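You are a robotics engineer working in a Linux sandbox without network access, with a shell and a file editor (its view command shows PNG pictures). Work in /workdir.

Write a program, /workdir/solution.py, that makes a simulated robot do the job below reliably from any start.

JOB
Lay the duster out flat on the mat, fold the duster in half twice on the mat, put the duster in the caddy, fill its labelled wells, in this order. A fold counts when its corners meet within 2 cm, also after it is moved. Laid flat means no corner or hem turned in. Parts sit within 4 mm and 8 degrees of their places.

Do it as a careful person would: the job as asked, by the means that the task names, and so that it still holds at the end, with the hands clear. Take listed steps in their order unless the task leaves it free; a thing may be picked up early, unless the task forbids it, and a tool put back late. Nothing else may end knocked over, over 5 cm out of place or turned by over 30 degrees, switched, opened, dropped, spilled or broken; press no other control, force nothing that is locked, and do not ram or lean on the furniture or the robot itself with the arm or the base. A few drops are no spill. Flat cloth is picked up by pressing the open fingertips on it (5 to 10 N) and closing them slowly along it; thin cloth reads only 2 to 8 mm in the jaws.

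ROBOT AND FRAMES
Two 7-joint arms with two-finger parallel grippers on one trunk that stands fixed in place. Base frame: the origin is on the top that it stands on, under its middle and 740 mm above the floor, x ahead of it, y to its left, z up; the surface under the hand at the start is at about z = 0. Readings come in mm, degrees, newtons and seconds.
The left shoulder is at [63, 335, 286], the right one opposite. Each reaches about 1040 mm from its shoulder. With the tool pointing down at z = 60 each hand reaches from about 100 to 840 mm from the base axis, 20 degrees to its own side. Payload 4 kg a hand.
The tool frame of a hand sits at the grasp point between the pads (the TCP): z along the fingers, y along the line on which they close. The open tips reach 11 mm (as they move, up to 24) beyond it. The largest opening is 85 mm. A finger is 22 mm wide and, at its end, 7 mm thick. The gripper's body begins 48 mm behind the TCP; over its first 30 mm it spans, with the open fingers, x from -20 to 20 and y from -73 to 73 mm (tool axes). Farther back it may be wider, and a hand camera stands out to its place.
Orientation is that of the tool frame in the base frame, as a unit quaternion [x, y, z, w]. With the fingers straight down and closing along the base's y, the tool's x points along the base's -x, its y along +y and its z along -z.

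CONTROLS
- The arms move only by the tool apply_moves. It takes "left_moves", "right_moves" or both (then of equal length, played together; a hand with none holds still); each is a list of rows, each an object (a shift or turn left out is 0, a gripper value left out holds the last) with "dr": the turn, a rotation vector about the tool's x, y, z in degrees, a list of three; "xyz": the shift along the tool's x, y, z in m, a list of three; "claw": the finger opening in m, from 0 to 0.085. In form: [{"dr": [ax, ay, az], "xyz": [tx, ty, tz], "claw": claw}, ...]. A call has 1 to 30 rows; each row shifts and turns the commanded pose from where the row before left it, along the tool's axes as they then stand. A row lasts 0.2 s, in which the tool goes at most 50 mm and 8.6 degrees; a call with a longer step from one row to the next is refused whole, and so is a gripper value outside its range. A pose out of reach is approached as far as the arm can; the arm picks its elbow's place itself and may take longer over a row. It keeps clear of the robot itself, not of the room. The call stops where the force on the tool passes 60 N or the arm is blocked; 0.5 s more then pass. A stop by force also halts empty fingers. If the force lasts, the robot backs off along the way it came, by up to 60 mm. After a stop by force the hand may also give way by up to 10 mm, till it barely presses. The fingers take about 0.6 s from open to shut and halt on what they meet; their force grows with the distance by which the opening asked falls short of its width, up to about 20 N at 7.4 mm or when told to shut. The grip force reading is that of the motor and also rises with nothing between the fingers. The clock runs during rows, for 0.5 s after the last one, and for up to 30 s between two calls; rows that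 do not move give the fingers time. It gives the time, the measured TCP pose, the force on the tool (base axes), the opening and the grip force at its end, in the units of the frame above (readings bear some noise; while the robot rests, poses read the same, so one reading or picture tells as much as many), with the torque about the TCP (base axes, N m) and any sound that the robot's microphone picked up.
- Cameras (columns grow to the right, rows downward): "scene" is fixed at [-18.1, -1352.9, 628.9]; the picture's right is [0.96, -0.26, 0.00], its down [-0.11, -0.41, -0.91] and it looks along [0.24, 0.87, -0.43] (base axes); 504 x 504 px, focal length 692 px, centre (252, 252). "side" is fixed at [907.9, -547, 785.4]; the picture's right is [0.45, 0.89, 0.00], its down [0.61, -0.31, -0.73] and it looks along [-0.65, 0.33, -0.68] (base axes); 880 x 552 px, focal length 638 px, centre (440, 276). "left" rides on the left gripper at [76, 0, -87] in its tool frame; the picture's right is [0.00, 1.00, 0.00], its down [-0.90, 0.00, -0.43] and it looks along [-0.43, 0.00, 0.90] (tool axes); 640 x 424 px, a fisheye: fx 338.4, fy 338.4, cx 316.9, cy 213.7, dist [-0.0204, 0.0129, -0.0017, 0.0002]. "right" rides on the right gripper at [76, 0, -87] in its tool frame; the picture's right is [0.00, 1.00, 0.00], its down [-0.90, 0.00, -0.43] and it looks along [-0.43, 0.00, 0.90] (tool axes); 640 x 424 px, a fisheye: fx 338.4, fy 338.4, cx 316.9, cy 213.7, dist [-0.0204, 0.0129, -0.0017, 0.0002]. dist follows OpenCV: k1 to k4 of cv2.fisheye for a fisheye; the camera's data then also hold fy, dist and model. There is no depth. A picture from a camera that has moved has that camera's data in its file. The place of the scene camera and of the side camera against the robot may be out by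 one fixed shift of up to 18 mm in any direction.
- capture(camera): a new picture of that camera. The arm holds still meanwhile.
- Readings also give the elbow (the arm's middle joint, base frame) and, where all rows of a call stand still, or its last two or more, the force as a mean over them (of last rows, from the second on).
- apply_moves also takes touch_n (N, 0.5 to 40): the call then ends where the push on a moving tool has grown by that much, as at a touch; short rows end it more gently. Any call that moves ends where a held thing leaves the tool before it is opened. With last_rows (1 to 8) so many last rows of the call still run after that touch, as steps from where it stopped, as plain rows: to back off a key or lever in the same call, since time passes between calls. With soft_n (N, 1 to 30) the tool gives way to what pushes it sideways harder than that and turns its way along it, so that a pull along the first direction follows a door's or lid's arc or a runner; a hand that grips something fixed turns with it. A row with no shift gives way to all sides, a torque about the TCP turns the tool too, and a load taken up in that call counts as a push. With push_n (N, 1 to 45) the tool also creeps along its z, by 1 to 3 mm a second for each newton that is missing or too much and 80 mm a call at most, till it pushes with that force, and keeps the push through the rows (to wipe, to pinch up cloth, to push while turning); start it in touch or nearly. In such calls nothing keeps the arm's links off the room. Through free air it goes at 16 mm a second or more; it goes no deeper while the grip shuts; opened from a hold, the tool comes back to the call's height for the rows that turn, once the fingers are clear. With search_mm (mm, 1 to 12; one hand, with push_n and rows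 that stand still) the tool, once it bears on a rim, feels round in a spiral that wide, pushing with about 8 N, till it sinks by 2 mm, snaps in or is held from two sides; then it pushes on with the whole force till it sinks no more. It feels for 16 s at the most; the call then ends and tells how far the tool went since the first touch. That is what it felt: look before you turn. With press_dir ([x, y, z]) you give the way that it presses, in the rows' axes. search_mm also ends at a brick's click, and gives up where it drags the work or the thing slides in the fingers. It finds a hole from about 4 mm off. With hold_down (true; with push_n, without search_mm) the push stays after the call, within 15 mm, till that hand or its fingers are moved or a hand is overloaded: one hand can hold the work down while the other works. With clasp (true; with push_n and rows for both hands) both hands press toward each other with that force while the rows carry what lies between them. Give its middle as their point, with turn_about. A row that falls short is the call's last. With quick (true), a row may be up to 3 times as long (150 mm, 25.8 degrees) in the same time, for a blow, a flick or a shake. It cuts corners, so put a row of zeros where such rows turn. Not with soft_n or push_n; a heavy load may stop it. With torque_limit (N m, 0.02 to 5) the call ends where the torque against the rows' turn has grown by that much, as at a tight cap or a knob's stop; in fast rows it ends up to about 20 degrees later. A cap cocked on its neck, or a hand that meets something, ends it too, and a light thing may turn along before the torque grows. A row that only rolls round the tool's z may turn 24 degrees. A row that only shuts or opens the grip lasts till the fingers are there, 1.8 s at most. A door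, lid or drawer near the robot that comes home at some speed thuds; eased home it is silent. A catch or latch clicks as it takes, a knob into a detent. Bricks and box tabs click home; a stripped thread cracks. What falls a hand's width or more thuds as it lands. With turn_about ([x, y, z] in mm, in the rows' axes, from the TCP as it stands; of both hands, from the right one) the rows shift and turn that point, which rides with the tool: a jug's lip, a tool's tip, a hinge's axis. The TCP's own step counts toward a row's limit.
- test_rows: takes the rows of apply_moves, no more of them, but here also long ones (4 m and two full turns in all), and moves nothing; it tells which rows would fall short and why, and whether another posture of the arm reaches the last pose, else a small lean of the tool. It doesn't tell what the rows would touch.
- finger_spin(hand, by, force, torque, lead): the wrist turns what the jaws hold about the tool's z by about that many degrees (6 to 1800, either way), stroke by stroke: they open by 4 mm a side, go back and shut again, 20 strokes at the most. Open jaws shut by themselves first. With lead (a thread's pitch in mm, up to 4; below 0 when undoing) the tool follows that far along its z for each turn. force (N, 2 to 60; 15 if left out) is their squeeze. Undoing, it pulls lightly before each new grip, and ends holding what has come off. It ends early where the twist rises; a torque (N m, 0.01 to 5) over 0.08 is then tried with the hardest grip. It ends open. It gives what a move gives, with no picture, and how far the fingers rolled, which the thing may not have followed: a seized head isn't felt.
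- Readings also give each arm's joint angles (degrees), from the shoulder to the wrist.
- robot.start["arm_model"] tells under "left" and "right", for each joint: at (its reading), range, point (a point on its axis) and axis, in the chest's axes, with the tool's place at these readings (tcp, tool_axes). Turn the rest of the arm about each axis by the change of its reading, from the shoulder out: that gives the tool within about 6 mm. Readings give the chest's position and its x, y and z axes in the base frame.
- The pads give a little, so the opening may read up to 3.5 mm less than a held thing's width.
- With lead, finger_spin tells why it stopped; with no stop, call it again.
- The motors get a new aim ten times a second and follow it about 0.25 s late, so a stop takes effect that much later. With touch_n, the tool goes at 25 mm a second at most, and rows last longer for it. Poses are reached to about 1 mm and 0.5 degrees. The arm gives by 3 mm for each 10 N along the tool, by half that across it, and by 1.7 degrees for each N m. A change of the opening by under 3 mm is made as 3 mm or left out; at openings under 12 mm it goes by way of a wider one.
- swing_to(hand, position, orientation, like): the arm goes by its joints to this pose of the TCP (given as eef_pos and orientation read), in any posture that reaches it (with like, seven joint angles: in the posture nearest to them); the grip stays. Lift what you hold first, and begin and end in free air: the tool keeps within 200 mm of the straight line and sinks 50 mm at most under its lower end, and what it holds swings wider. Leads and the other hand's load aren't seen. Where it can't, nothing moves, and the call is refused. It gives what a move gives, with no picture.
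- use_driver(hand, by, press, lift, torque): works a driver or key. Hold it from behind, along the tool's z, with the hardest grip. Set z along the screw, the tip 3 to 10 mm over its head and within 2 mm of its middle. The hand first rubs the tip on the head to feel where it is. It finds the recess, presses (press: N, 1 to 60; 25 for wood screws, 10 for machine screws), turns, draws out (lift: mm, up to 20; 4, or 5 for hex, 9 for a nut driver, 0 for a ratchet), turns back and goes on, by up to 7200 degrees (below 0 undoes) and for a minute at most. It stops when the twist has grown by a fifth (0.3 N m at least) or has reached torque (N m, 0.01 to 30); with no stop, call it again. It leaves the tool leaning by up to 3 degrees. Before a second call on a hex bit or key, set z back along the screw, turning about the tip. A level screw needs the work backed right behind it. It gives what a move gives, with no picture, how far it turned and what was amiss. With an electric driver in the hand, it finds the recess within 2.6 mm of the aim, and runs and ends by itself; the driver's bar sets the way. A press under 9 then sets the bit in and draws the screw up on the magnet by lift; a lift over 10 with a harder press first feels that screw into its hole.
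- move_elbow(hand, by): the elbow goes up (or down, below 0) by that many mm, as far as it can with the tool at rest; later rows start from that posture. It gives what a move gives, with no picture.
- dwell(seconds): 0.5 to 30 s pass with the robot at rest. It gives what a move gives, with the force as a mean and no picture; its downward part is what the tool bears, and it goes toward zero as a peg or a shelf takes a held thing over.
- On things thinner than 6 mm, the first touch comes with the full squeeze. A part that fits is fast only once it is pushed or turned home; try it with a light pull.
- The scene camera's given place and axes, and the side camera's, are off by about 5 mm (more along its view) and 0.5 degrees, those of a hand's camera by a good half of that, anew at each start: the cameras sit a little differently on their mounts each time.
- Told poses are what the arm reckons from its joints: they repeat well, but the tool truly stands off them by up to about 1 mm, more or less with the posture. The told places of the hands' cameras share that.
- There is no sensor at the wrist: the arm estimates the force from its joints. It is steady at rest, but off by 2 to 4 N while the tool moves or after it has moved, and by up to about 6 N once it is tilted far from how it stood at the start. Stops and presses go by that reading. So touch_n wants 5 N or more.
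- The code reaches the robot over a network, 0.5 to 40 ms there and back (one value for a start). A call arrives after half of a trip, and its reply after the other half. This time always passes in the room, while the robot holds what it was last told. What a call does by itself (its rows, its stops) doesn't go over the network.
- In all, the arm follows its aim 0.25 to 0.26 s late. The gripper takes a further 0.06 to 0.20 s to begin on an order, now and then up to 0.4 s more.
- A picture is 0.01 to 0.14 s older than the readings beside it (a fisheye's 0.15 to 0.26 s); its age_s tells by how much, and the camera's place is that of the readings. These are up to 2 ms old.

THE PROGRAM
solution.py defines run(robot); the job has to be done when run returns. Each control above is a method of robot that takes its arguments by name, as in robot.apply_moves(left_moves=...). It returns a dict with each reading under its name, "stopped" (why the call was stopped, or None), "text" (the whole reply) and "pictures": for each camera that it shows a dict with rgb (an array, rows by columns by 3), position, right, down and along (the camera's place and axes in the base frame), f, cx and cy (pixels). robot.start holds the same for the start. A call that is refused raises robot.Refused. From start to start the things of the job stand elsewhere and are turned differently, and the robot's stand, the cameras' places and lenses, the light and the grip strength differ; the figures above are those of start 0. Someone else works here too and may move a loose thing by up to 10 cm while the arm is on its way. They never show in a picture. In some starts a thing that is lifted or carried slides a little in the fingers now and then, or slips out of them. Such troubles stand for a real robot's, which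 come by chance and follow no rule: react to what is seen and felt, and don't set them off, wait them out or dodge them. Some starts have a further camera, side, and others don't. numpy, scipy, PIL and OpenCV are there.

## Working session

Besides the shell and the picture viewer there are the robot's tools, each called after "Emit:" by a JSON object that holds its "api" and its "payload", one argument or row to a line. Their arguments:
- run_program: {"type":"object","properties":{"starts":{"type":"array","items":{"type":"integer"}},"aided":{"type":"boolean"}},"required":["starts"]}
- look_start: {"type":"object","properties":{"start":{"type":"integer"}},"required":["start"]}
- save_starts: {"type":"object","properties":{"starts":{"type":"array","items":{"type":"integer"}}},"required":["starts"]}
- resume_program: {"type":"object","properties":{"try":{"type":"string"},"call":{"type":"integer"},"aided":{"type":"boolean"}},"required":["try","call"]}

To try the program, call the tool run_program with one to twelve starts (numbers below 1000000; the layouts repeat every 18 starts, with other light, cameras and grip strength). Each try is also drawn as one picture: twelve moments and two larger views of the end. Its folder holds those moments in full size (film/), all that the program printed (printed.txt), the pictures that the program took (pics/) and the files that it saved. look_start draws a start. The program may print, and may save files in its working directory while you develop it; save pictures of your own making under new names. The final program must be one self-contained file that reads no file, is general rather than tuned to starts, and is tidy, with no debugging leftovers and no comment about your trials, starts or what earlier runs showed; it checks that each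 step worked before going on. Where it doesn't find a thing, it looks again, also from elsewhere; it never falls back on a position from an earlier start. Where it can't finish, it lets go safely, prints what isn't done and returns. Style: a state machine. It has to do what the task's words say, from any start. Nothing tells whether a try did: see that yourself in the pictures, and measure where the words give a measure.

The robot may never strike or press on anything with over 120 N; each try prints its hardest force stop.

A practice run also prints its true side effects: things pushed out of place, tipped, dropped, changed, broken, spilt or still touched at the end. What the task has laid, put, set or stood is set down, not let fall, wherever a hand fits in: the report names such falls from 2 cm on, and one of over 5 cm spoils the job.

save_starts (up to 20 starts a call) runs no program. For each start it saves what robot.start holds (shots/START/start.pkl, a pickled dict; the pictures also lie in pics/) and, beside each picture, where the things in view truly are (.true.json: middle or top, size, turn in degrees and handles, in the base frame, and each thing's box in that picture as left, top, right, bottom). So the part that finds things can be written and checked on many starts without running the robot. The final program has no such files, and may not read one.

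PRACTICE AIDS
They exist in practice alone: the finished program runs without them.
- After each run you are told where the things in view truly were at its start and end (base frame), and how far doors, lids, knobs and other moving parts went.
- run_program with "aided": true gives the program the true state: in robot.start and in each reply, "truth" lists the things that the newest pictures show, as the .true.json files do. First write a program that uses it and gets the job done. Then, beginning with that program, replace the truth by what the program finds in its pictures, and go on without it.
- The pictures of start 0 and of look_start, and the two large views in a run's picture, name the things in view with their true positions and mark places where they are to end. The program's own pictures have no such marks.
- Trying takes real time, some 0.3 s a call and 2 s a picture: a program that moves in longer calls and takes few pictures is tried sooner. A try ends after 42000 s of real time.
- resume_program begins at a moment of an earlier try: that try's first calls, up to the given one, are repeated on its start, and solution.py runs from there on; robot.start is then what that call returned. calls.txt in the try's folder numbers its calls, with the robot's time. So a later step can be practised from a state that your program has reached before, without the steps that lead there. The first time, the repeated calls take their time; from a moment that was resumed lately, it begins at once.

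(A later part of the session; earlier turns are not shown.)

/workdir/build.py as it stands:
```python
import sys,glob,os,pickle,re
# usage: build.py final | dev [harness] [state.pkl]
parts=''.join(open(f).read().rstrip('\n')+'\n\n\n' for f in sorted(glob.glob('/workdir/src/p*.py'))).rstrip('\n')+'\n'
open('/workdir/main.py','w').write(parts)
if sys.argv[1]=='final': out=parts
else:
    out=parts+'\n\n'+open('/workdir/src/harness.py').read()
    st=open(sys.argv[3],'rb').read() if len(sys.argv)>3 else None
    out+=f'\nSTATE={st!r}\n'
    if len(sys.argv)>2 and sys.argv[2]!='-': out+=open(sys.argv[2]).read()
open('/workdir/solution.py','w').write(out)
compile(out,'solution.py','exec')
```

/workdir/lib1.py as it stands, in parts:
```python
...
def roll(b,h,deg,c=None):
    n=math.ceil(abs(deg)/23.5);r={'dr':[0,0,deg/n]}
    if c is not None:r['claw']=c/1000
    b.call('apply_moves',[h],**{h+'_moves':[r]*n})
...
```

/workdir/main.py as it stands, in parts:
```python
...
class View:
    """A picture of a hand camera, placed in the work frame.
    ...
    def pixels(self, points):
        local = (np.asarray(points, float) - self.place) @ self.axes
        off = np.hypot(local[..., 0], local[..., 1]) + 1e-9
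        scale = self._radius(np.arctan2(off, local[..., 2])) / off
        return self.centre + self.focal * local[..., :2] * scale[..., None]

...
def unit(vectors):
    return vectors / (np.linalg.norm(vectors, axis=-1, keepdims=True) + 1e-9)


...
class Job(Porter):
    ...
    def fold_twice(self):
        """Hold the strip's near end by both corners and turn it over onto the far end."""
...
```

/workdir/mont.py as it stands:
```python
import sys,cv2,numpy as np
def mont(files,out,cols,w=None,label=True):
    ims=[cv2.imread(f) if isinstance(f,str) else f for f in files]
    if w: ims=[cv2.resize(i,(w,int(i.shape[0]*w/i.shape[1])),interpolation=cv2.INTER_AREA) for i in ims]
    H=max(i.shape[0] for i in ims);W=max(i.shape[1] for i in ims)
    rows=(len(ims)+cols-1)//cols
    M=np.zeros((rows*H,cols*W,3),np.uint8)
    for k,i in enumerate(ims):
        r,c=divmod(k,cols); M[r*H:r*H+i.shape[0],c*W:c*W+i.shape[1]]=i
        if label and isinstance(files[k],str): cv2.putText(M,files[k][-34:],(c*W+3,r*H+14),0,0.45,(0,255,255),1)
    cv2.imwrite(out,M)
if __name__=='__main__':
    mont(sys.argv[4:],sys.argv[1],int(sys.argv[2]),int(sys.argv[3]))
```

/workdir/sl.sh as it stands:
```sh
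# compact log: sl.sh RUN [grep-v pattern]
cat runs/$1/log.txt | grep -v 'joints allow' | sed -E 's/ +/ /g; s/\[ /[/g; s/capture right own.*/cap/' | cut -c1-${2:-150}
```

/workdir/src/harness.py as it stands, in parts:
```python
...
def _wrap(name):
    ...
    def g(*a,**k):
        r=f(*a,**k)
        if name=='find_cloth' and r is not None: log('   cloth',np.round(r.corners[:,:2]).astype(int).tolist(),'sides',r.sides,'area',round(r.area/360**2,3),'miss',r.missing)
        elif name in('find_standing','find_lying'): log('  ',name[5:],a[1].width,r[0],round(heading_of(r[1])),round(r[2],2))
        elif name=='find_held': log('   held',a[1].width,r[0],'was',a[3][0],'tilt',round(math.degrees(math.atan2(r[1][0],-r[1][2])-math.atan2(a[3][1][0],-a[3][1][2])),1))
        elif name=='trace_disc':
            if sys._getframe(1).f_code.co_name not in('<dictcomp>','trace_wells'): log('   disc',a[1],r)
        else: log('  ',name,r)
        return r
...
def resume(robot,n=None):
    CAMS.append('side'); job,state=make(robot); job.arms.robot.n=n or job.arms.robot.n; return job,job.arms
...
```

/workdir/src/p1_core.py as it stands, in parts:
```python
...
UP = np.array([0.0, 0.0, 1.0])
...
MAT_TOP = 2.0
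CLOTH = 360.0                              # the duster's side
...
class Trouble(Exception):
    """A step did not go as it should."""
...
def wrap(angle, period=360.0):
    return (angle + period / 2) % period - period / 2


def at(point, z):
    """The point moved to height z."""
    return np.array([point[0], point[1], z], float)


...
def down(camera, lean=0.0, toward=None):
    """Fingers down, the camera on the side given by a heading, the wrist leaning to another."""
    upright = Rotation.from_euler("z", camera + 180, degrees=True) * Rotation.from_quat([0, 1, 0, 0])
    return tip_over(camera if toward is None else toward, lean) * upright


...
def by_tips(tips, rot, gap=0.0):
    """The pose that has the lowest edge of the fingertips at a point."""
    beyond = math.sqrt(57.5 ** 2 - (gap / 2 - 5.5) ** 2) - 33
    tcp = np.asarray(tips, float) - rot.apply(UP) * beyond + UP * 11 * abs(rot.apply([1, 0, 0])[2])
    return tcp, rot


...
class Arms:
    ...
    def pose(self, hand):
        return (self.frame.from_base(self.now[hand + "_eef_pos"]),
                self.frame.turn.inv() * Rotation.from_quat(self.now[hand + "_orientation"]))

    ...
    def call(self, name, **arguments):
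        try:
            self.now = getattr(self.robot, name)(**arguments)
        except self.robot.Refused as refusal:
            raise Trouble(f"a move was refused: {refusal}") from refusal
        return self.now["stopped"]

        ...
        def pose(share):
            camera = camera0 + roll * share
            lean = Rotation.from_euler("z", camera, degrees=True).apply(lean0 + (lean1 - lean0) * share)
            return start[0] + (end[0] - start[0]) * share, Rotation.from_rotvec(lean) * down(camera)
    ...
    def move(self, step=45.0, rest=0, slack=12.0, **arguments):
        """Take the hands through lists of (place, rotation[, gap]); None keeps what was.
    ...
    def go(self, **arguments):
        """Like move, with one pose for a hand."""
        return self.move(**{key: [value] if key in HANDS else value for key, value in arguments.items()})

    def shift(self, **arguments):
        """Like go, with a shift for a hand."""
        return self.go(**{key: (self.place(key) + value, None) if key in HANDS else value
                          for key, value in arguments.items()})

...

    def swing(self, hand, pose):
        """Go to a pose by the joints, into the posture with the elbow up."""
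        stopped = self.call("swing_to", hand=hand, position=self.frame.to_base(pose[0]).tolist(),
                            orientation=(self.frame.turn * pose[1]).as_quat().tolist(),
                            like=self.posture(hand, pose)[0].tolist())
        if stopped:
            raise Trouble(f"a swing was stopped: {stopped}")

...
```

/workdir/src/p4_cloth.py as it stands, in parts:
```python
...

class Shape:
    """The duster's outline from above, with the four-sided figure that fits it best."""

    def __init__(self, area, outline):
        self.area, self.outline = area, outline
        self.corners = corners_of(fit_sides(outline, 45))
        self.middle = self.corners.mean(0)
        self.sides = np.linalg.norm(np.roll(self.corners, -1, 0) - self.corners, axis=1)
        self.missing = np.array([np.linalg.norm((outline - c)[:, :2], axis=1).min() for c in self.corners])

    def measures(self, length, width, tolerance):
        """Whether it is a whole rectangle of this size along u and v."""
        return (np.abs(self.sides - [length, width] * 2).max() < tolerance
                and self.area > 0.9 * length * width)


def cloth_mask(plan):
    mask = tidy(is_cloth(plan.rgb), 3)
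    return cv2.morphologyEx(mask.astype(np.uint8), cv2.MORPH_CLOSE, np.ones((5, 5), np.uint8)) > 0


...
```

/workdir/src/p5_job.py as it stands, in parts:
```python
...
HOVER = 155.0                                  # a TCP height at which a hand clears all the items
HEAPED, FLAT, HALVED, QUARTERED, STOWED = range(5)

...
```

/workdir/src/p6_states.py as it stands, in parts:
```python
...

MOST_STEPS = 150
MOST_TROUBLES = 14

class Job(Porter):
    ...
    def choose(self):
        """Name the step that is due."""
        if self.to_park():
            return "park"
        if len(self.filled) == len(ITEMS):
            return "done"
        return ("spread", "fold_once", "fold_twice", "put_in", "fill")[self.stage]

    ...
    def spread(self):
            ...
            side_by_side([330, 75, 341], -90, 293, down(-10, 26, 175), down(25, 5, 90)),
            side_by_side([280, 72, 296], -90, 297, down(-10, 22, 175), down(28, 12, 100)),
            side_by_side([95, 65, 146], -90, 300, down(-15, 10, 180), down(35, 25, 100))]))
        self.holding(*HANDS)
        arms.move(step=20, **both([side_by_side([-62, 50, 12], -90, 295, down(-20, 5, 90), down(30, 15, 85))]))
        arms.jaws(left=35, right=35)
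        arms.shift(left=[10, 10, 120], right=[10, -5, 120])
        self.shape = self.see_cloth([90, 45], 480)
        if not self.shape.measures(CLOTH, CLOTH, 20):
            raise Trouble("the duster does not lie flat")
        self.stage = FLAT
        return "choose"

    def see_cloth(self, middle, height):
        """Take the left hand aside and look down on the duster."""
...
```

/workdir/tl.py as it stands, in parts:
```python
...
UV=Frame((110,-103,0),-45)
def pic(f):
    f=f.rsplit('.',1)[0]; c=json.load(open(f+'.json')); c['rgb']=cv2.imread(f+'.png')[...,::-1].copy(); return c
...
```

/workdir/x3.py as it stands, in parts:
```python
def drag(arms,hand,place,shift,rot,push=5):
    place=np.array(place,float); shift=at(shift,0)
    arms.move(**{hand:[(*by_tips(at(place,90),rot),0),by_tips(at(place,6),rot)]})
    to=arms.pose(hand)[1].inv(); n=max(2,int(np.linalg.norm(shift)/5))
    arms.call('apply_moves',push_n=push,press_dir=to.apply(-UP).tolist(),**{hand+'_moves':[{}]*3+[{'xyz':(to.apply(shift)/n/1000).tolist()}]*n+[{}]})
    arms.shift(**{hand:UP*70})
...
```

View /workdir/runs/081_start4/film.png

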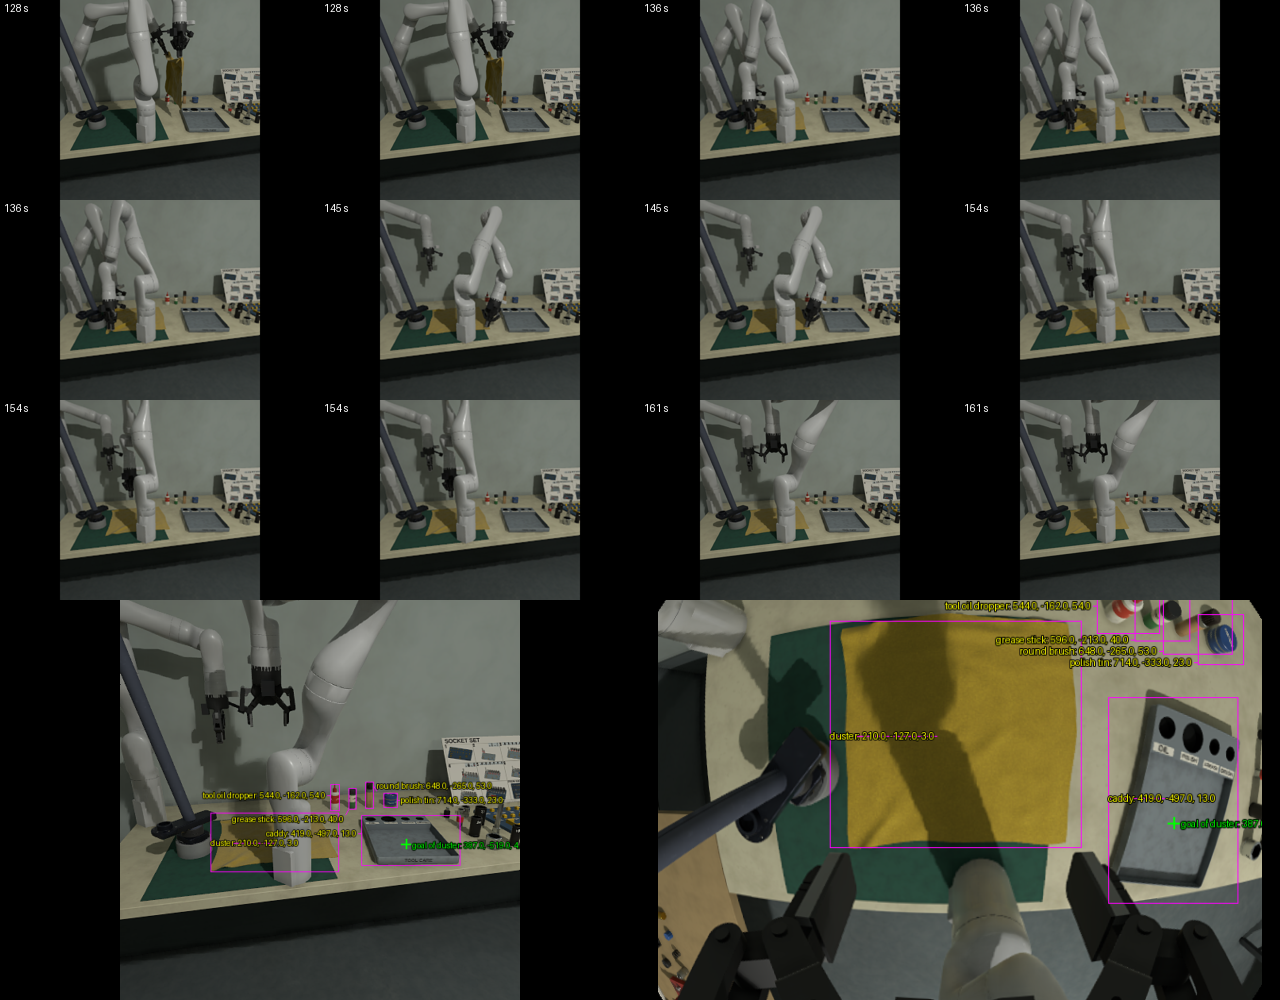

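```bash
cd /workdir; python - <<'E'
import re
p='src/p4_cloth.py'; s=open(p).read()
a=s.index('class Shape:'); b=s.index('def cloth_mask')
s=s[:a]+'''OUTWARD = np.array([[-1.0, -1, 0], [1, -1, 0], [1, 1, 0], [-1, 1, 0]])      # toward each corner


class Shape:
    """The duster's outline from above, with its corners at (-u, -v), (+u, -v), (+u, +v) and (-u, +v)."""

    def __init__(self, area, outline):
        self.area, self.outline = area, outline
        turn = wrap(cv2.minAreaRect(outline[:, :2].astype(np.float32))[2], 90)
        diagonals = Rotation.from_euler("z", turn, degrees=True).apply(unit(OUTWARD))
        corners, bluntness = [], []
        for diagonal in diagonals:
            depth = (outline @ diagonal).max() - outline @ diagonal
            corners.append(outline[depth < 1.5].mean(0) + diagonal * 2)
            bluntness.append(np.ptp(outline[depth < 6] @ np.cross(UP, diagonal)))
        self.corners, self.bluntness = np.array(corners), np.array(bluntness)
        self.middle = self.corners.mean(0)
        self.sides = np.linalg.norm(np.roll(self.corners, -1, 0) - self.corners, axis=1)

    def measures(self, length, width, tolerance):
        """Whether it is a whole rectangle of this size along u and v."""
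        return (np.abs(self.sides - [length, width] * 2).max() < tolerance
                and self.area > 0.9 * (length - tolerance / 2) * (width - tolerance / 2))


'''+s[b:]
open(p,'w').write(s)
p='src/p1_core.py'; s=open(p).read()
s=s.replace('''    def swing(self, hand, pose):''','''    def drag(self, hand, place, rot, shift, push=5.0):
        """Set the shut fingertips on cloth, draw it along by a shift, and lift them off."""
        self.move(**{hand: [(*by_tips(place + UP * 70, rot), 0), by_tips(place + UP * 3, rot)]})
        to_tool = self.pose(hand)[1].inv()
        count = math.ceil(np.linalg.norm(shift) / 5)
        rows = [{}] * 3 + [{"xyz": (to_tool.apply(shift) / count / 1000).tolist()}] * count + [{}]
        stopped = self.call("apply_moves", **{hand + "_moves": rows}, push_n=push,
                            press_dir=to_tool.apply(-UP).tolist())
        if stopped:
            raise Trouble(f"a stroke was stopped: {stopped}")
        self.shift(**{hand: UP * 80})

    def swing(self, hand, pose):''')
open(p,'w').write(s)
p='src/p5_job.py'; s=open(p).read()
s=s.replace('HEAPED, FLAT, HALVED, QUARTERED, STOWED = range(5)','HEAPED, OPEN, FLAT, HALVED, QUARTERED, STOWED = range(6)')
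open(p,'w').write(s)
p='src/p6_states.py'; s=open(p).read()
s=s.replace('("spread", "fold_once"','("spread", "smooth", "fold_once"')
s=s.replace('''        if not self.shape.measures(CLOTH, CLOTH, 20):
            raise Trouble("the duster does not lie flat")
        self.stage = FLAT
        return "choose"
''','''        if not self.shape.measures(CLOTH, CLOTH, 50):
            raise Trouble("the duster does not lie open")
        self.stage = OPEN
        return "choose"

    def smooth(self):
        """Draw the corners outward with a fingertip till the duster lies flat and square in its place."""
        arms = self.arms
        for _ in range(4):
            shifts = at(FLAT_MIDDLE, self.shape.middle[2]) + OUTWARD * CLOTH / 2 - self.shape.corners
            if self.shape.measures(CLOTH - 2, CLOTH - 2, 5) and np.abs(shifts).max() < 12:
                self.stage = FLAT
                return "choose"
            shifts = np.clip(shifts * OUTWARD, -2, 60) * OUTWARD
            for corner in np.argsort(-np.linalg.norm(shifts, axis=1)):
                hand, rot = STROKES[corner]
                if np.linalg.norm(shifts[corner]) > 5:
                    place = at(self.shape.corners[corner] - OUTWARD[corner] * 17, MAT_TOP + 1)
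                    if hand == "right":
                        arms.go(right=([135, 20, 150], down(45, 15, 85)))
                    arms.drag(hand, place, rot, shifts[corner])
                    if hand == "right":
                        arms.go(right=([135, 20, 150], down(45, 15, 85)))
                    else:
                        arms.go(left=([-70, 270, 200], down(0)))
            self.shape = self.see_cloth([90, 45], 480)
        raise Trouble("the duster does not lie flat")
''')
s=s.replace('''MOST_STEPS = 150
''','''FLAT_MIDDLE = (84.0, 46.0)                     # where the flat duster clears the robot's feet
STROKES = (("right", down(30, 15, 85)), ("right", down(45, 28, 35)), ("left", down(0)), ("left", down(0, 5)))
MOST_STEPS = 150
''')
open(p,'w').write(s)
p='src/harness.py'; s=open(p).read()
s=s.replace("'miss',r.missing","'blunt',r.bluntness")
open(p,'w').write(s)
E
cat > x4.py <<'E'
@guarded
def run(robot):
    job,arms=resume(robot,76)
    job.shape=job.see_cloth([90,45],480); job.stage=OPEN
    job.run('smooth')
E
python build.py dev x4.py runs/079_start4/state_076_recover.pkl
```

```text
(no output)
```

Emit:
{"api": "resume_program", "payload": {
  "try": "079_start4",
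  "call": 76,
  "aided": true
}}

```text
start 4: the program ran to its end; ended at 363 s after 135 calls; force stops 0; side effects: none; picture: runs/082_start4/film.png
truly, at the start (base frame, mm): duster middle [393.0, -526.0, 17.0], its own corners [[247.0, -512.0, 12.0], [364.0, -676.0, 5.0], [498.0, -587.0, 5.0], [402.0, -381.0, 5.0]], 34% lying open; mat top [110.0, -103.0, 2.0], turned 45.0 degrees; caddy top [391.0, -525.0, 4.0], turned 34.0 degrees; caddy middle [423.0, -503.0, 13.0], turned -56.0 degrees; tool oil dropper middle [174.0, -436.0, 54.0], turned -32.0 degrees; polish tin middle [396.0, -254.0, 23.0], turned 71.0 degrees; grease stick middle [266.0, -404.0, 40.0], turned 110.0 degrees; round brush middle [287.0, -322.0, 53.0], turned -50.0 degrees; deep twenty-four socket middle [585.0, -682.0, 33.0], turned -57.0 degrees; spark plug socket middle [641.0, -623.0, 32.0], turned -66.0 degrees; short thirty-two socket middle [524.0, -744.0, 19.0], turned 151.0 degrees; tall socket extension middle [639.0, -740.0, 63.0], turned -75.0 degrees; deep eighteen socket middle [576.0, -797.0, 33.0], turned 165.0 degrees; drive adaptor middle [705.0, -565.0, 20.0], turned -58.0 degrees; deep twenty-seven socket middle [699.0, -679.0, 33.0], turned -60.0 degrees; short twenty-four socket middle [756.0, -619.0, 19.0], turned 175.0 degrees
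truly, at the end (base frame, mm): duster middle [399.0, -525.0, 12.0], its own corners [[280.0, -488.0, 7.0], [289.0, -487.0, 8.0], [285.0, -496.0, 12.0], [290.0, -488.0, 5.0]], 25% lying open; mat top [110.0, -103.0, 2.0], turned 45.0 degrees; caddy top [388.0, -519.0, 4.0], turned 35.0 degrees; caddy middle [420.0, -497.0, 13.0], turned -55.0 degrees; tool oil dropper middle [470.0, -358.0, 58.0], turned -77.0 degrees; polish tin middle [506.0, -410.0, 27.0], turned 45.0 degrees; grease stick middle [541.0, -461.0, 44.0], turned 88.0 degrees; round brush middle [569.0, -502.0, 57.0], turned -65.0 degrees; spark plug socket middle [641.0, -623.0, 32.0], turned -66.0 degrees; drive adaptor middle [705.0, -565.0, 20.0], turned -58.0 degrees; deep twenty-four socket middle [585.0, -682.0, 33.0], turned -57.0 degrees; deep twenty-seven socket middle [699.0, -679.0, 33.0], turned -60.0 degrees; short twenty-four socket middle [756.0, -619.0, 19.0], turned 175.0 degrees; tall socket extension middle [639.0, -740.0, 63.0], turned -75.0 degrees; short thirty-two socket middle [524.0, -744.0, 19.0], turned 151.0 degrees; deep eighteen socket middle [576.0, -797.0, 33.0], turned 165.0 degrees
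```

```bash
cd /workdir; R=$(ls runs | tail -1); sh sl.sh $R 130 | grep -v 'true' | sed -E 's/ J=\[[^]]*\]//'
```

```text
#77 t=141.1 ap l [-70.9 269.3 299.3] F=[1.3 -0.3 0.5] gap=85.1 
#77 t=141.1 ap r [87.8 -10.6 378. ] F=[1. 0. 1.1] gap=85.1 
 own [[-91, -120, 3], [243, -133, 3], [267, 223, 4], [-78, 226, 5]] D 496/496 open 0.95 top 20.0
#78 cap
 cloth [[-88, -118], [244, -132], [269, 222], [-81, 222]] sides [332.4 354.9 350.1 340.3] area 0.909 blunt [15.6 17. 13.5 15.6]
== smooth after call 78 rt=1 cpu=1
#79 t=143.1 ap r [133.1 19.8 149. ] F=[0.6 -0.8 0.6] gap=85.1 
#80 t=145.1 ap r [234.1 -109.2 33.2] F=[1.1 0.2 0.4] gap=0.0 
#81 t=147.4 ap r [254.3 -110.7 27.6] F=[-0.8 -0.8 4.4] gap=0.0 
 own [[-97, -121, 3], [260, -134, 1], [268, 224, 3], [-78, 226, 5]] D 502/502 open 0.99 top 17.0
#82 t=148.3 ap r [254.1 -111.1 106.9] F=[0.3 -0.7 0.4] gap=0.0 
 own [[-97, -121, 3], [258, -132, 1], [268, 224, 4], [-78, 226, 5]] D 502/502 open 0.99 top 17.0
#83 t=149.9 ap r [132.4 20.7 150.2] F=[1.3 -0.1 -0.2] gap=0.0 
#84 t=150.6 ap r [133.7 19.2 149.8] F=[1.3 -0.4 -0.2] gap=0.0 
#85 t=152.7 ap r [-73.1 -94.3 30.3] F=[0.6 -1.4 0.5] gap=0.0 
#86 t=154.8 ap r [-80.3 -109.8 28.7] F=[0.8 -0.3 4.3] gap=0.0 
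 own [[-104, -138, 3], [256, -136, 1], [260, 220, 5], [-88, 217, 4]] D 510/510 open 1.0 top 15.0
#87 t=155.7 ap r [-79.8 -110.2 106.8] F=[-0.2 -0.4 -0.9] gap=0.0 
 own [[-102, -137, 3], [257, -135, 1], [260, 220, 5], [-89, 216, 4]] D 508/508 open 1.0 top 15.0
#88 t=157.6 ap r [133.1 19.9 150.7] F=[0.2 -0.4 -0.6] gap=0.0 
#89 t=159.6 ap l [-62.9 207. 30.6] F=[0.1 0.2 -0.4] gap=0.0 
 own [[-102, -137, 3], [257, -135, 1], [260, 220, 5], [-92, 216, 5]] D 508/508 open 1.0 top 9.0
#90 t=161.7 ap l [-77.1 210.3 28.2] F=[0.6 -1.3 4.4] gap=0.0 
 own [[-101, -138, 3], [255, -128, 1], [249, 228, 5], [-107, 218, 4]] D 506/506 open 1.0 top 9.0
#91 t=162.7 ap l [-77.9 210.4 106.5] F=[-0.7 0.3 0.1] gap=0.0 
 own [[-101, -138, 3], [255, -128, 1], [249, 228, 5], [-105, 216, 6]] D 506/506 open 1.0 top 9.0
#92 t=163.8 ap l [-72.1 270.8 199.8] F=[-0.1 1.1 0.7] gap=0.0 
#93 t=165.9 ap l [-70.2 270.3 299.9] F=[-0. 0.6 0.9] gap=84.8 
#93 t=165.9 ap r [88.6 -10.5 378.1] F=[0.4 0. -0.2] gap=84.8 
#94 cap
 cloth [[-98, -137], [254, -127], [249, 228], [-104, 214]] sides [352.6 354.6 353.5 351.2] area 0.955 blunt [15.6 18.4 18.4 17. ]
#95 t=168.8 ap l [229.5 210.6 28.7] F=[0.1 0.4 0.7] gap=0.0 
 own [[-101, -138, 3], [255, -128, 1], [250, 228, 4], [-105, 216, 6]] D 507/507 open 1.0 top 9.0
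#96 t=170.7 ap l [244.8 208.6 27.3] F=[-1.7 0.1 5.1] gap=0.0 
 own [[-102, -133, 3], [255, -130, 1], [264, 226, 2], [-94, 221, 6]] D 512/512 open 1.0 top 9.0
#97 t=171.8 ap l [244.2 208.5 105.7] F=[-0.8 0.8 0.3] gap=0.0 
 own [[-102, -133, 3], [255, -130, 1], [263, 225, 3], [-94, 221, 6]] D 511/511 open 1.0 top 9.0
#98 t=174.0 ap l [-71.3 269.5 200. ] F=[-0.6 0.8 0.6] gap=0.0 
#99 t=175.9 ap r [133.1 20. 149.4] F=[0. -0.4 0.7] gap=84.8 
#100 t=178.1 ap r [245.1 -103.5 32.9] F=[0.1 -1.3 0.5] gap=0.0 
#101 t=180.0 ap r [253.4 -111.4 27.8] F=[-2. 1. 7.] gap=0.0 
 own [[-99, -134, 3], [260, -137, 1], [265, 223, 2], [-92, 219, 6]] D 510/510 open 1.0 top 9.0
#102 t=180.9 ap r [254. -112. 106.4] F=[-0.5 -1.3 0. ] gap=0.0 
 own [[-99, -134, 3], [260, -135, 1], [265, 223, 2], [-92, 219, 6]] D 510/510 open 1.0 top 9.0
#103 t=182.6 ap r [132.5 20.4 149.3] F=[0.6 -1. 0.8] gap=0.0 
#104 t=184.2 ap l [-85.9 196.5 30.8] F=[-0.8 0.8 1.1] gap=0.0 
 own [[-99, -134, 3], [260, -135, 1], [265, 223, 2], [-91, 220, 5]] D 510/510 open 1.0 top 9.0
#105 t=186.1 ap l [-83.4 208.2 28.4] F=[-0.6 -0.8 4.2] gap=0.0 
 own [[-105, -126, 3], [254, -135, 1], [267, 223, 2], [-90, 231, 5]] D 509/509 open 1.0 top 9.0
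#106 t=187.0 ap l [-83.7 208.7 107.1] F=[-0.7 -0.1 0.4] gap=0.0 
 own [[-105, -126, 3], [253, -134, 1], [267, 223, 2], [-88, 229, 6]] D 509/509 open 1.0 top 9.0
#107 t=188.3 ap l [-70.7 269.7 199.7] F=[-1.8 0.5 0.5] gap=0.0 
#108 t=190.4 ap l [-70.7 269.5 299.8] F=[0.4 1.3 0.4] gap=84.8 
#108 t=190.4 ap r [88. -8.9 378.3] F=[1.6 -0.1 1.2] gap=85.1 
#109 cap
 cloth [[-101, -123], [254, -131], [267, 223], [-86, 231]] sides [355.3 354.5 353.1 354.6] area 0.962 blunt [16.3 17. 15.6 16.2]
== fold_once after call 109 rt=64 cpu=1
#110 t=193.4 ap l [-54. 112.9 189.9] F=[-0. 0.8 0.3] gap=36.4 
#110 t=193.4 ap r [230.9 44.8 169.3] F=[-0.4 -1.2 0.4] gap=35.6 
#111 t=194.7 ap l [-66.3 53.7 30.1] F=[-0.9 0.8 0.6] gap=36.4 
#111 t=194.7 ap r [230. 47. 29.5] F=[0.3 -0.6 0. ] gap=35.6 
#112 t=203.4 ap l [-66.5 53.2 27.5] F=[-1.4 -0.1 6.3] gap=3.1 
#112 t=203.4 ap r [229.8 47. 27.3] F=[1. -1.8 5.6] gap=2.5 
 own [[-105, -110, 3], [255, -117, 1], [267, 206, 2], [-91, 211, 6]] D 489/489 open 0.92 top 18.0
#113 t=206.3 ap l [-45. 49.9 217.4] F=[0.1 1.4 -1.3] gap=2.5 
#113 t=206.3 ap r [251. 49.1 217.1] F=[1.3 0. -0.8] gap=2.5 
 own [[-82, 33, 33], [276, 42, 28], [283, 54, 28], [-67, 45, 33]] D 365/366 open 0.08 top 206.0
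#114 t=210.6 ap l [-45. 207.2 35.8] F=[-1.4 0.6 0.9] gap=2.5 
#114 t=210.6 ap r [252. 207.7 36.1] F=[0.4 -0.2 0.2] gap=2.5 
 own [[-80, 45, 6], [279, 44, 3], [287, 51, 1], [-71, 54, 3]] D 367/367 open 0.5 top 25.0
#115 t=211.9 ap l [-44.9 207.3 35.9] F=[-1.5 0.6 0.3] gap=36.4 
#115 t=211.9 ap r [252. 207.5 36. ] F=[0.7 -0.3 0.4] gap=36.4 
 own [[-81, 44, 6], [279, 44, 3], [287, 51, 1], [-71, 54, 3]] D 368/368 open 0.53 top 17.0
#116 t=212.9 ap l [-44.8 206.6 125.6] F=[-1. 0.7 0.8] gap=36.4 
#116 t=212.9 ap r [251.7 207.7 126.4] F=[0.6 -0.9 -0.3] gap=36.4 
#117 t=216.0 ap l [-71.2 270.6 300. ] F=[-0.4 1.5 1.5] gap=85.1 
#117 t=216.0 ap r [102.9 79.5 228.2] F=[1.3 0.6 -0.6] gap=85.1 
#118 cap
 cloth [[-80, 44], [282, 50], [291, 226], [-74, 222]] sides [362.2 176.3 365.3 178.9] area 0.494 blunt [14.1 25.5 14.9 14.1]
== fold_twice after call 118 rt=137 cpu=1
#119 t=220.2 ap l [255.5 206.2 132.7] F=[-0.8 0.7 -0.9] gap=44.5 
#119 t=220.2 ap r [360.4 152.9 149.2] F=[-0.6 -1.7 0.7] gap=85.1 
#120 t=221.5 ap l [283.9 204.7 30.6] F=[-1.3 -0.1 -4.1] gap=44.5 
#121 t=224.4 ap l [264.7 204.8 27. ] F=[1. 0. 5.8] gap=6.7 
 own [[-80, 45, 6], [279, 50, 3], [287, 55, 1], [-71, 55, 3]] D 367/367 open 0.51 top 29.0
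#122 t=226.3 ap l [236. 181.9 139.3] F=[-0.4 0.5 2.4] gap=2.0 
 own [[-64, 40, 6], [292, 76, 23], [301, 78, 21], [-56, 52, 3]] D 366/367 open 0.46 top 123.0
#123 t=228.1 ap r [307.3 153.3 79.8] F=[-0.6 -1.6 1.1] gap=80.4 
#124 cap
 cloth_tip [284.2 85.2 6. ]
#125 t=230.4 ap r [268. 80.5 33. ] F=[1.6 -1.3 1.1] gap=70.3 
#126 t=231.9 ap r [268.8 80.5 33.7] F=[1.5 -0.9 1. ] gap=2.8 
 own [[-62, 41, 6], [288, 79, 31], [296, 79, 30], [-53, 52, 3]] D 360/361 open 0.44 top 123.0
#127 t=234.9 ap l [314.1 197.8 69.4] F=[0.1 -0.4 0. ] gap=2.0 
#127 t=234.9 ap r [336.7 83.7 61.4] F=[0. -1.1 1.8] gap=2.5 
 own [[13, 36, 6], [347, 70, 69], [352, 62, 71], [21, 47, 3]] D 340/346 open 0.45 top 77.0
#128 t=238.6 ap l [206.3 189.9 139.1] F=[-1.4 -1. 1.5] gap=2.0 
#128 t=238.6 ap r [191.6 72.3 142.5] F=[0.6 0.3 -1. ] gap=2.5 
 own [[11, 39, 6], [196, 60, 154], [198, 57, 160], [21, 49, 3]] D 188/243 open 0.31 top 165.0
#129 cap
 cloth_tip [14.9 41.3 8. ]
#130 t=241.8 ap l [85.2 173.3 78.4] F=[-0.9 -0.5 0. ] gap=2.0 
#130 t=241.8 ap r [63.9 57.3 73.6] F=[0.4 -0.3 0.2] gap=2.5 
 own [[11, 39, 6], [59, 45, 83], [56, 40, 89], [20, 48, 3]] D 48/95 open 0.25 top 89.0
#131 cap
 cloth_tip [12.6 41.1 8. ]
#132 t=242.9 ap l [46.2 173. 39.1] F=[0.5 1.2 2.2] gap=2.0 
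#132 t=242.9 ap r [31. 58.8 33. ] F=[1.1 -0.1 0.4] gap=2.8 
 own [[8, 39, 4], [24, 47, 43], [21, 42, 48], [18, 49, 3]] D 18/46 open 0.25 top 50.0
#133 t=244.1 ap l [46.2 173. 39.1] F=[0.3 1. 1.5] gap=24.1 
#133 t=244.1 ap r [31. 58.8 33.7] F=[1.6 0.1 0.6] gap=19.6 
 own [[6, 39, 5], [17, 52, 37], [16, 49, 43], [17, 48, 3]] D 17/40 open 0.25 top 52.0
#134 t=245.4 ap l [-1.8 176.1 46.8] F=[-0.1 0.8 1.4] gap=24.1 
#134 t=245.4 ap r [-14.4 58.6 52.7] F=[0.8 -1.2 -0.2] gap=19.6 
 own [[6, 39, 5], [5, 49, 6], [6, 44, 8], [16, 49, 3]] D 14/14 open 0.25 top 53.0
#135 t=246.5 ap l [-2.1 206.6 137.3] F=[0.2 0.6 0. ] gap=24.1 
#135 t=246.5 ap r [-14.2 39. 102.1] F=[0.5 0.5 -0.3] gap=19.6 
#136 t=249.7 ap l [-70.3 270.4 299.9] F=[-0.5 -0.6 0.7] gap=85.1 
#136 t=249.7 ap r [102.5 80. 198.8] F=[0.6 0.3 -0.5] gap=85.1 
#137 cap
 cloth [[7, 41], [188, 31], [181, 219], [17, 218]] sides [181.2 188.1 163.5 176.9] area 0.241 blunt [21.2 11.3 17. 15.6]
== put_in after call 137 rt=248 cpu=2
#138 t=252.7 ap r [431. -10.3 198.1] F=[-0.3 -1.3 1.1] gap=85.1 
#139 t=256.2 sw r [431.1 -10.3 198.2] F=[0.6 -0.8 0.3] gap=85.1 
#140 cap
#141 t=258.8 ap r [178.1 124.8 35.3] F=[0.6 -1.2 0.5] gap=47.9 
#142 t=261.9 ap r [154. 123.9 30.7] F=[1.9 -1.6 5.7] gap=6.7 
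 own [[3, 37, 5], [2, 46, 6], [4, 40, 8], [13, 47, 3]] D 14/14 open 0.24 top 53.0
#143 t=268.0 ap r [571.1 -113. 44.3] F=[-0.8 -1.5 0.4] gap=3.9 
 own [[392, -153, 7], [399, -146, 8], [402, -154, 12], [400, -145, 5]] D 11/12 open 0.24 top 55.0
#144 t=269.3 ap r [571.1 -113. 44.3] F=[-0.5 -1.5 0.4] gap=25.2 
 own [[392, -152, 7], [399, -146, 8], [401, -155, 12], [400, -145, 5]] D 10/12 open 0.25 top 54.0
#145 t=270.2 ap r [585.4 -115.6 124.4] F=[1.3 -0.8 -0.2] gap=25.2 
 own [[392, -152, 7], [399, -146, 8], [401, -155, 12], [400, -145, 5]] D 10/12 open 0.25 top 55.0
#146 t=271.7 ap r [497.4 -113.1 228.2] F=[-0.2 0.1 1.4] gap=84.8 
#147 cap
 cloth [[394, -150], [566, -200], [604, -28], [446, 19]] sides [179.1 175.5 164.8 177.2] area 0.237 blunt [15.2 18.4 17. 15.2]
== fill after call 147 rt=315 cpu=2
#148 t=275.0 ap r [398.3 268.5 155. ] F=[1.6 -0.8 0.5] gap=84.8 
#149 cap
 standing 35 [347.8 265.8 0. ] 0 0.51
#150 t=275.9 ap r [346.7 264.5 155.7] F=[1.2 -0.5 0.6] gap=54.9 
#151 t=280.3 ap r [346.3 263.8 61.2] F=[-0.5 -0.1 0.1] gap=54.9 
#152 t=281.0 ap r [346.7 265.8 62.3] F=[-0.1 -0.6 -0.1] gap=54.9 
#153 t=282.5 ap r [346.4 265.7 62.1] F=[0.1 -0.1 0.2] gap=35.3 
#154 cap
 held 35 [0.3 0. 64.7] was [-0.3 0. 62.1] tilt -0.6
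#155 t=285.5 ap r [446.5 140.6 80.3] F=[-0.2 -0.1 -0.8] gap=35.3 
#156 cap
 held 35 [0.9 0. 64.6] was [-0.3 0. 62.1] tilt -1.0
 disc [435.9 75.2 26. ] [435.1 75.2 26. ]
#157 t=288.0 ap r [432.7 74.5 102.2] F=[-0.3 -0. -0.2] gap=35.3 
#158 cap
 held 35 [0.9 0. 63.9] was [-0.3 0. 62.1] tilt -0.4
#159 t=289.1 ap r [434.8 74.5 95.3] F=[0.3 -1.1 -0.4] gap=35.3 
#160 t=289.9 ap r [432.9 74.5 92.3] F=[1.1 -1.1 -0.6] gap=35.3 
#161 t=292.4 ap r [433.4 75. 66.1] F=[-0.1 -1.1 1.3] gap=35.3 stopped in row 8 (right hand): the force
 own [[392, -152, 7], [398, -145, 8], [402, -154, 12], [400, -145, 5]] D 10/12 open 0.25 top 55.0
#162 t=293.7 ap r [433.4 75. 66.1] F=[0. -1. 0.7] gap=53.5 
#163 t=295.0 ap r [433.7 73.9 155.2] F=[1.6 -1.3 0.7] gap=53.5 
== fill after call 163 rt=340 cpu=3
#164 t=297.6 ap r [637.3 278.7 154.6] F=[0.4 -0.8 0.8] gap=85.1 
#165 cap
 standing 52 [591.2 267.5 0. ] 0 0.69
#166 t=298.6 ap r [589.7 266. 154.9] F=[0.6 -1.5 1.7] gap=72.5 
#167 t=303.5 ap r [590.2 265.7 45.1] F=[1.6 -0.9 0.7] gap=72.5 
#168 t=304.2 ap r [589.6 267. 46.5] F=[0.9 -1.1 0.3] gap=72.5 
#169 t=306.0 ap r [589.7 266.9 46.7] F=[1. -1. 0.1] gap=52.9 
#170 cap
 held 52 [-0.7 0. 47.6] was [0.1 0. 46.7] tilt -1.0
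#171 t=308.8 ap r [509.7 138. 64.5] F=[0.5 -0.2 -1.7] gap=52.9 
#172 cap
 held 52 [2. 0. 45.8] was [0.1 0. 46.7] tilt -2.8
 disc [498.9 63.9 26. ] [498.8 64. 26. ]
#173 t=311.4 ap r [497.4 62.8 87.1] F=[-0.3 -0.3 -0.6] gap=52.9 
#174 cap
 held 52 [3.2 0. 44.5] was [0.1 0. 46.7] tilt -1.0
#175 t=312.3 ap r [497.4 62.8 79.3] F=[-0.1 -0.5 0.7] gap=52.9 
#176 t=313.1 ap r [496.4 62.9 76.9] F=[0.4 -1. 0.4] gap=52.9 
#177 t=315.2 ap r [497.9 62.7 50.5] F=[-1.4 -2. 5.1] gap=52.9 
#178 t=317.1 ap r [497.9 62.7 50.5] F=[-0.4 -0.6 0.8] gap=70.0 
#179 t=318.5 ap r [498.2 62.6 153.5] F=[0.6 -0.8 -0.1] gap=70.0 
== fill after call 179 rt=362 cpu=4
#180 t=320.4 ap r [468.7 276.3 155.3] F=[0.6 -1.1 -0.1] gap=84.8 
#181 cap
 standing 30 [422.4 267.7 0. ] 0 0.59
#182 t=321.4 ap r [421.8 266.9 155.7] F=[0.6 0.4 -0.1] gap=50.1 
#183 t=326.0 ap r [420.6 266.3 54.1] F=[0.8 -1.3 0.8] gap=50.1 
#184 t=326.7 ap r [420.6 267.1 53.9] F=[0.5 -1.5 0.3] gap=50.1 
#185 t=327.8 ap r [420. 267. 53.7] F=[0.8 -0.7 -0.1] gap=29.7 
#186 cap
 held 30 [0.5 0. 54. ] was [0.7 0. 53.7] tilt 1.1
#187 t=332.3 ap r [568.9 116.1 71.1] F=[0.8 0.7 1. ] gap=29.7 
#188 cap
 held 30 [0.9 0. 53.6] was [0.7 0. 53.7] tilt 1.1
 disc [559. 53.2 26. ] [558.4 53.2 26. ]
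#189 t=334.7 ap r [554.9 53.2 93.7] F=[0.4 -0.6 -0.9] gap=29.7 
#190 cap
 held 30 [1. 0. 54.] was [0.7 0. 53.7] tilt 0.6
#191 t=335.9 ap r [556.3 52. 86.7] F=[-0. 0.1 -1.5] gap=29.7 
#192 t=336.6 ap r [555.1 52. 83.6] F=[0.3 -0.8 -1.7] gap=29.7 
#193 t=338.5 ap r [556.6 52.6 57.6] F=[-1. 0.3 3.7] gap=29.7 
#194 t=340.2 ap r [556.6 52.5 57.6] F=[0.3 0.3 0.1] gap=48.4 
#195 t=341.7 ap r [556.6 52.8 153.2] F=[2. 0.6 0.6] gap=48.4 
== fill after call 195 rt=384 cpu=5
#196 t=343.6 ap r [540.5 270. 151.4] F=[1. -1.4 0.1] gap=85.1 
#197 cap
 standing 26 [496.2 267.5 0. ] 0 0.84
#198 t=344.5 ap r [495.6 265.4 155.6] F=[1.6 -0.8 1.3] gap=46.5 
#199 t=348.6 ap r [495. 266.3 65.7] F=[1.3 -0.1 1.1] gap=46.5 
#200 t=349.3 ap r [494.6 266.4 65.8] F=[1.3 0. 1.3] gap=46.5 
#201 t=350.4 ap r [494.6 266.5 65.9] F=[1.3 0.1 1.3] gap=27.7 
#202 cap
 held 26 [0.5 0. 65.8] was [0.1 0. 65.9] tilt 0.0
#203 t=353.9 ap r [618.9 105.2 84.4] F=[0.8 -0.9 0.2] gap=27.7 
#204 cap
 held 26 [-1.1 0. 68.9] was [0.1 0. 65.9] tilt -0.6
 disc [609.4 44.2 26. ] [608.6 44. 26. ]
#205 t=356.3 ap r [606.3 43.1 106.5] F=[-0.2 0.2 -0.8] gap=27.7 
#206 cap
 held 26 [0.5 0. 65.8] was [0.1 0. 65.9] tilt 0.0
#207 t=357.4 ap r [606.6 42.8 98.7] F=[-0.5 0.5 -0.7] gap=27.7 
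#208 t=358.1 ap r [607.1 43.3 95.6] F=[-0.4 0.5 0. ] gap=27.7 
#209 t=360.1 ap r [606.3 42.8 69.8] F=[-0.6 0.5 4.6] gap=27.7 
#210 t=361.7 ap r [606.6 42.3 69.8] F=[0.4 -0.1 0.6] gap=44.5 
#211 t=362.8 ap r [606.2 42.4 153.4] F=[-0.2 -1.2 -0.8] gap=44.5 
```

```bash
cd /workdir; cp -r src keep/src_082; ls runs/082_start4/pics | grep right.png | tr '\n' ' '; python - <<'E'
import glob
from mont import mont
fs=sorted(glob.glob('runs/082_start4/pics/*_right.png'))
mont([fs[i] for i in (3,4,5,6,7,8,10,11,len(fs)-1)],'a.png',3,520)
E
```

```text
099_right.png 101_right.png 120_right.png 137_right.png 148_right.png 155_right.png 160_right.png 163_right.png 169_right.png 173_right.png 181_right.png 183_right.png 188_right.png 191_right.png 193_right.png 200_right.png 206_right.png 208_right.png 210_right.png 218_right.png 223_right.png 225_right.png 227_right.png 235_right.png 240_right.png 242_right.png 245_right.png 
```

View /workdir/a.png

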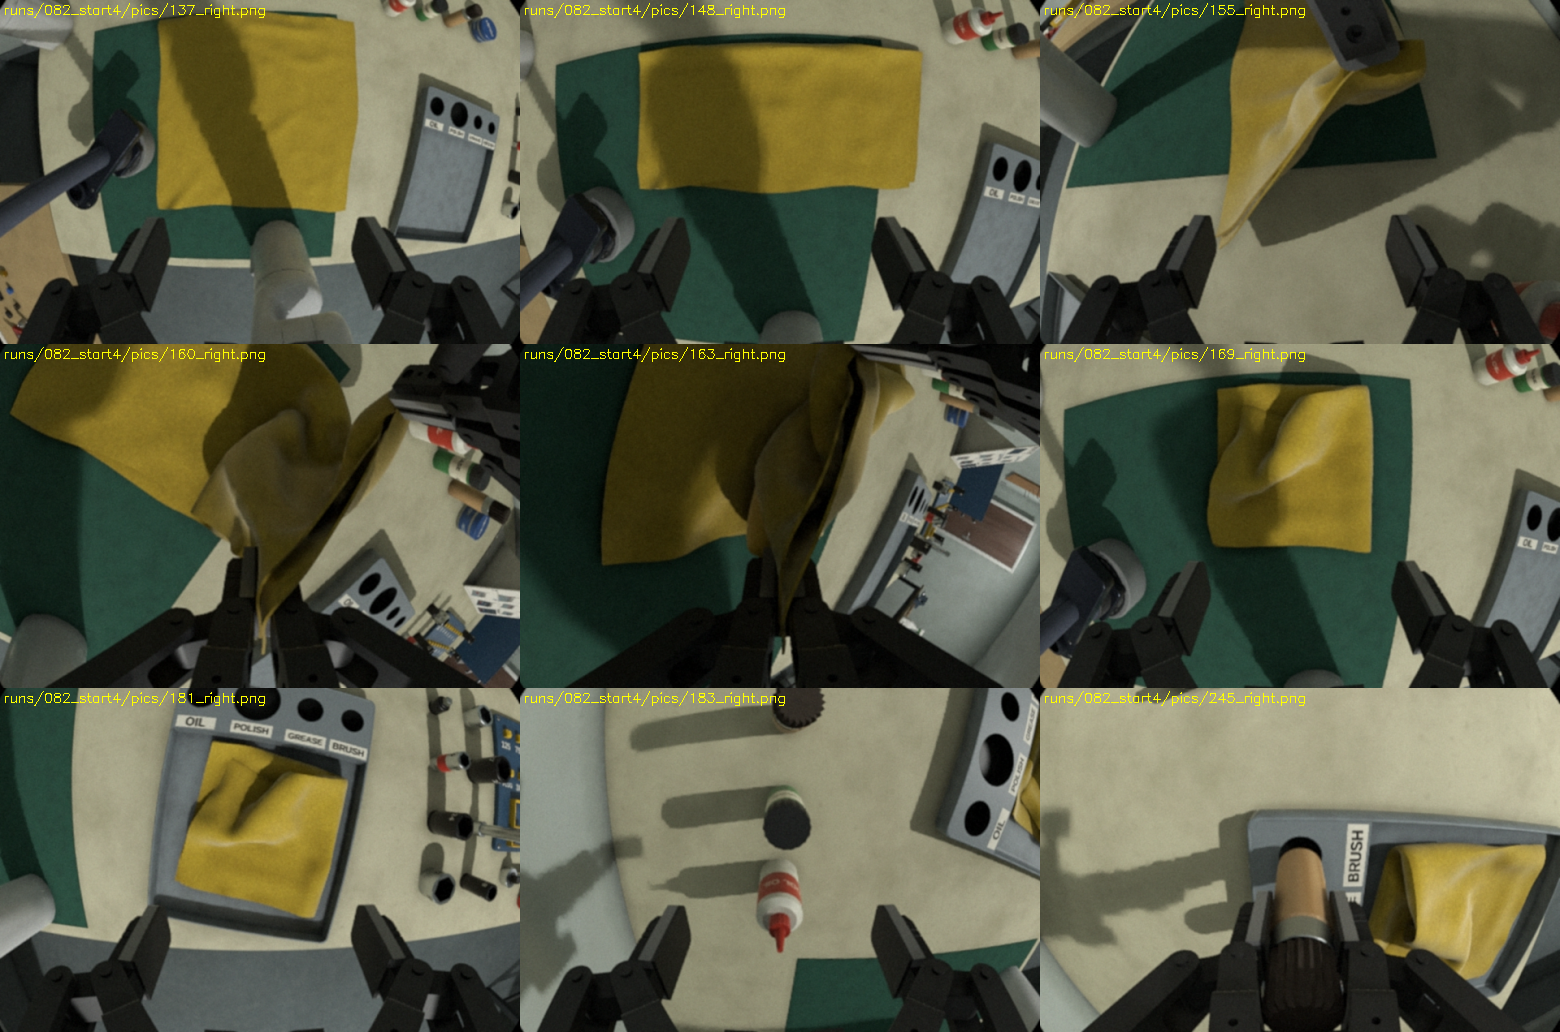

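```bash
cd /workdir; cat > x5.py <<'E'
def snaps(job,cams=('side',)):
    r=job.arms.robot; f=r.apply_moves; n0=[0]
    class P:
        def __getattr__(s,k): return getattr(r,k)
        def apply_moves(s,**kw):
            L=r.apply_moves(**kw)
            for c in cams: r.capture(camera=c)
            return L
    job.arms.robot=P()
@guarded
def run(robot):
    job,arms=resume(robot,118)
    snaps(job)
    job.fold_twice()
E
python build.py dev x5.py runs/082_start4/state_118_fold_twice.pkl; grep -n . runs/082_start4/calls.txt | sed -n '116,120p' | cut -c1-120
```

```text
116:116 212.9 s apply_moves
117:117 216.0 s apply_moves
118:118 216.0 s capture
119:119 220.2 s apply_moves
120:120 221.5 s apply_moves
```

Emit:
{"api": "resume_program", "payload": {
  "try": "082_start4",
  "call": 118,
  "aided": true
}}

```text
start 4: the program ran to its end; ended at 228 s after 11 calls; force stops 0; side effects: duster is still touched; picture: runs/083_start4/film.png
truly, at the start (base frame, mm): duster middle [393.0, -526.0, 17.0], its own corners [[247.0, -512.0, 12.0], [364.0, -676.0, 5.0], [498.0, -587.0, 5.0], [402.0, -381.0, 5.0]], 34% lying open; mat top [110.0, -103.0, 2.0], turned 45.0 degrees; caddy top [391.0, -525.0, 4.0], turned 34.0 degrees; caddy middle [423.0, -503.0, 13.0], turned -56.0 degrees; tool oil dropper middle [174.0, -436.0, 54.0], turned -32.0 degrees; polish tin middle [396.0, -254.0, 23.0], turned 71.0 degrees; grease stick middle [266.0, -404.0, 40.0], turned 110.0 degrees; round brush middle [287.0, -322.0, 53.0], turned -50.0 degrees; deep twenty-four socket middle [585.0, -682.0, 33.0], turned -57.0 degrees; spark plug socket middle [641.0, -623.0, 32.0], turned -66.0 degrees; short thirty-two socket middle [524.0, -744.0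, 19.0], turned 151.0 degrees; tall socket extension middle [639.0, -740.0, 63.0], turned -75.0 degrees; deep eighteen socket middle [576.0, -797.0, 33.0], turned 165.0 degrees; drive adaptor middle [705.0, -565.0, 20.0], turned -58.0 degrees; deep twenty-seven socket middle [699.0, -679.0, 33.0], turned -60.0 degrees; short twenty-four socket middle [756.0, -619.0, 19.0], turned 175.0 degrees
truly, at the end (base frame, mm): duster middle [287.0, -84.0, 20.0], its own corners [[92.0, -29.0, 6.0], [364.0, -258.0, 28.0], [372.0, -262.0, 26.0], [106.0, -27.0, 3.0]], 46% lying open; mat top [110.0, -103.0, 2.0], turned 45.0 degrees; caddy top [387.0, -519.0, 4.0], turned 35.0 degrees; caddy middle [419.0, -497.0, 13.0], turned -55.0 degrees; tool oil dropper middle [544.0, -162.0, 54.0], turned -62.0 degrees; polish tin middle [714.0, -333.0, 23.0], turned 71.0 degrees; grease stick middle [596.0, -213.0, 40.0], turned 110.0 degrees; round brush middle [648.0, -265.0, 53.0], turned -49.0 degrees; drive adaptor middle [705.0, -565.0, 20.0], turned -58.0 degrees
```

```bash
cd /workdir; R=$(ls runs | tail -1); cat > sd.py <<'E'
# side-camera crops round a uv place: sd.py RUN u v z halfpx cols first last
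from tl import *
D='runs/'+sys.argv[1]; P=np.array([float(x) for x in sys.argv[2:5]]); h=int(sys.argv[5]); cols=int(sys.argv[6])
fs=sorted(glob.glob(D+'/pics/*_side.png')); fs=[fs[int(i)] for i in sys.argv[7:]] if len(sys.argv)>7 else fs
out=[]
for f in fs:
    p=pic(f); x,y=View(p,UV).pixels(P).astype(int); im=cv2.imread(f); im=cv2.copyMakeBorder(im,300,300,300,300,0)
    c=im[y+300-int(h*.8):y+300+int(h*.8),x+300-h:x+300+h]; W=1560//cols
    c=cv2.resize(c,(W,int(W*.8)),interpolation=cv2.INTER_CUBIC); c=np.clip(c*1.4,0,255).astype(np.uint8); cv2.putText(c,f[-12:-9],(3,14),0,0.5,(0,255,255),1); out.append(c)
mont(out,'a.png',cols)
E
python sd.py $R 150 140 40 120 4;  sh sl.sh $R 130 | grep -E 'own|cloth' | tail -5
```

```text
 own [[-65, 40, 6], [289, 70, 28], [298, 74, 25], [-57, 51, 3]] D 365/366 open 0.46 top 124.0
#126 capture side own [[-65, 40, 6], [289, 70, 28], [298, 74, 25], [-57, 51, 3]] D 365/366 open 0.46 top 124.0
 own [[-65, 40, 6], [289, 70, 28], [298, 73, 26], [-57, 51, 3]] D 364/365 open 0.46 top 124.0
#128 capture side own [[-65, 40, 6], [289, 70, 28], [298, 73, 26], [-57, 51, 3]] D 364/365 open 0.46 top 124.0
 cloth_tip None
```

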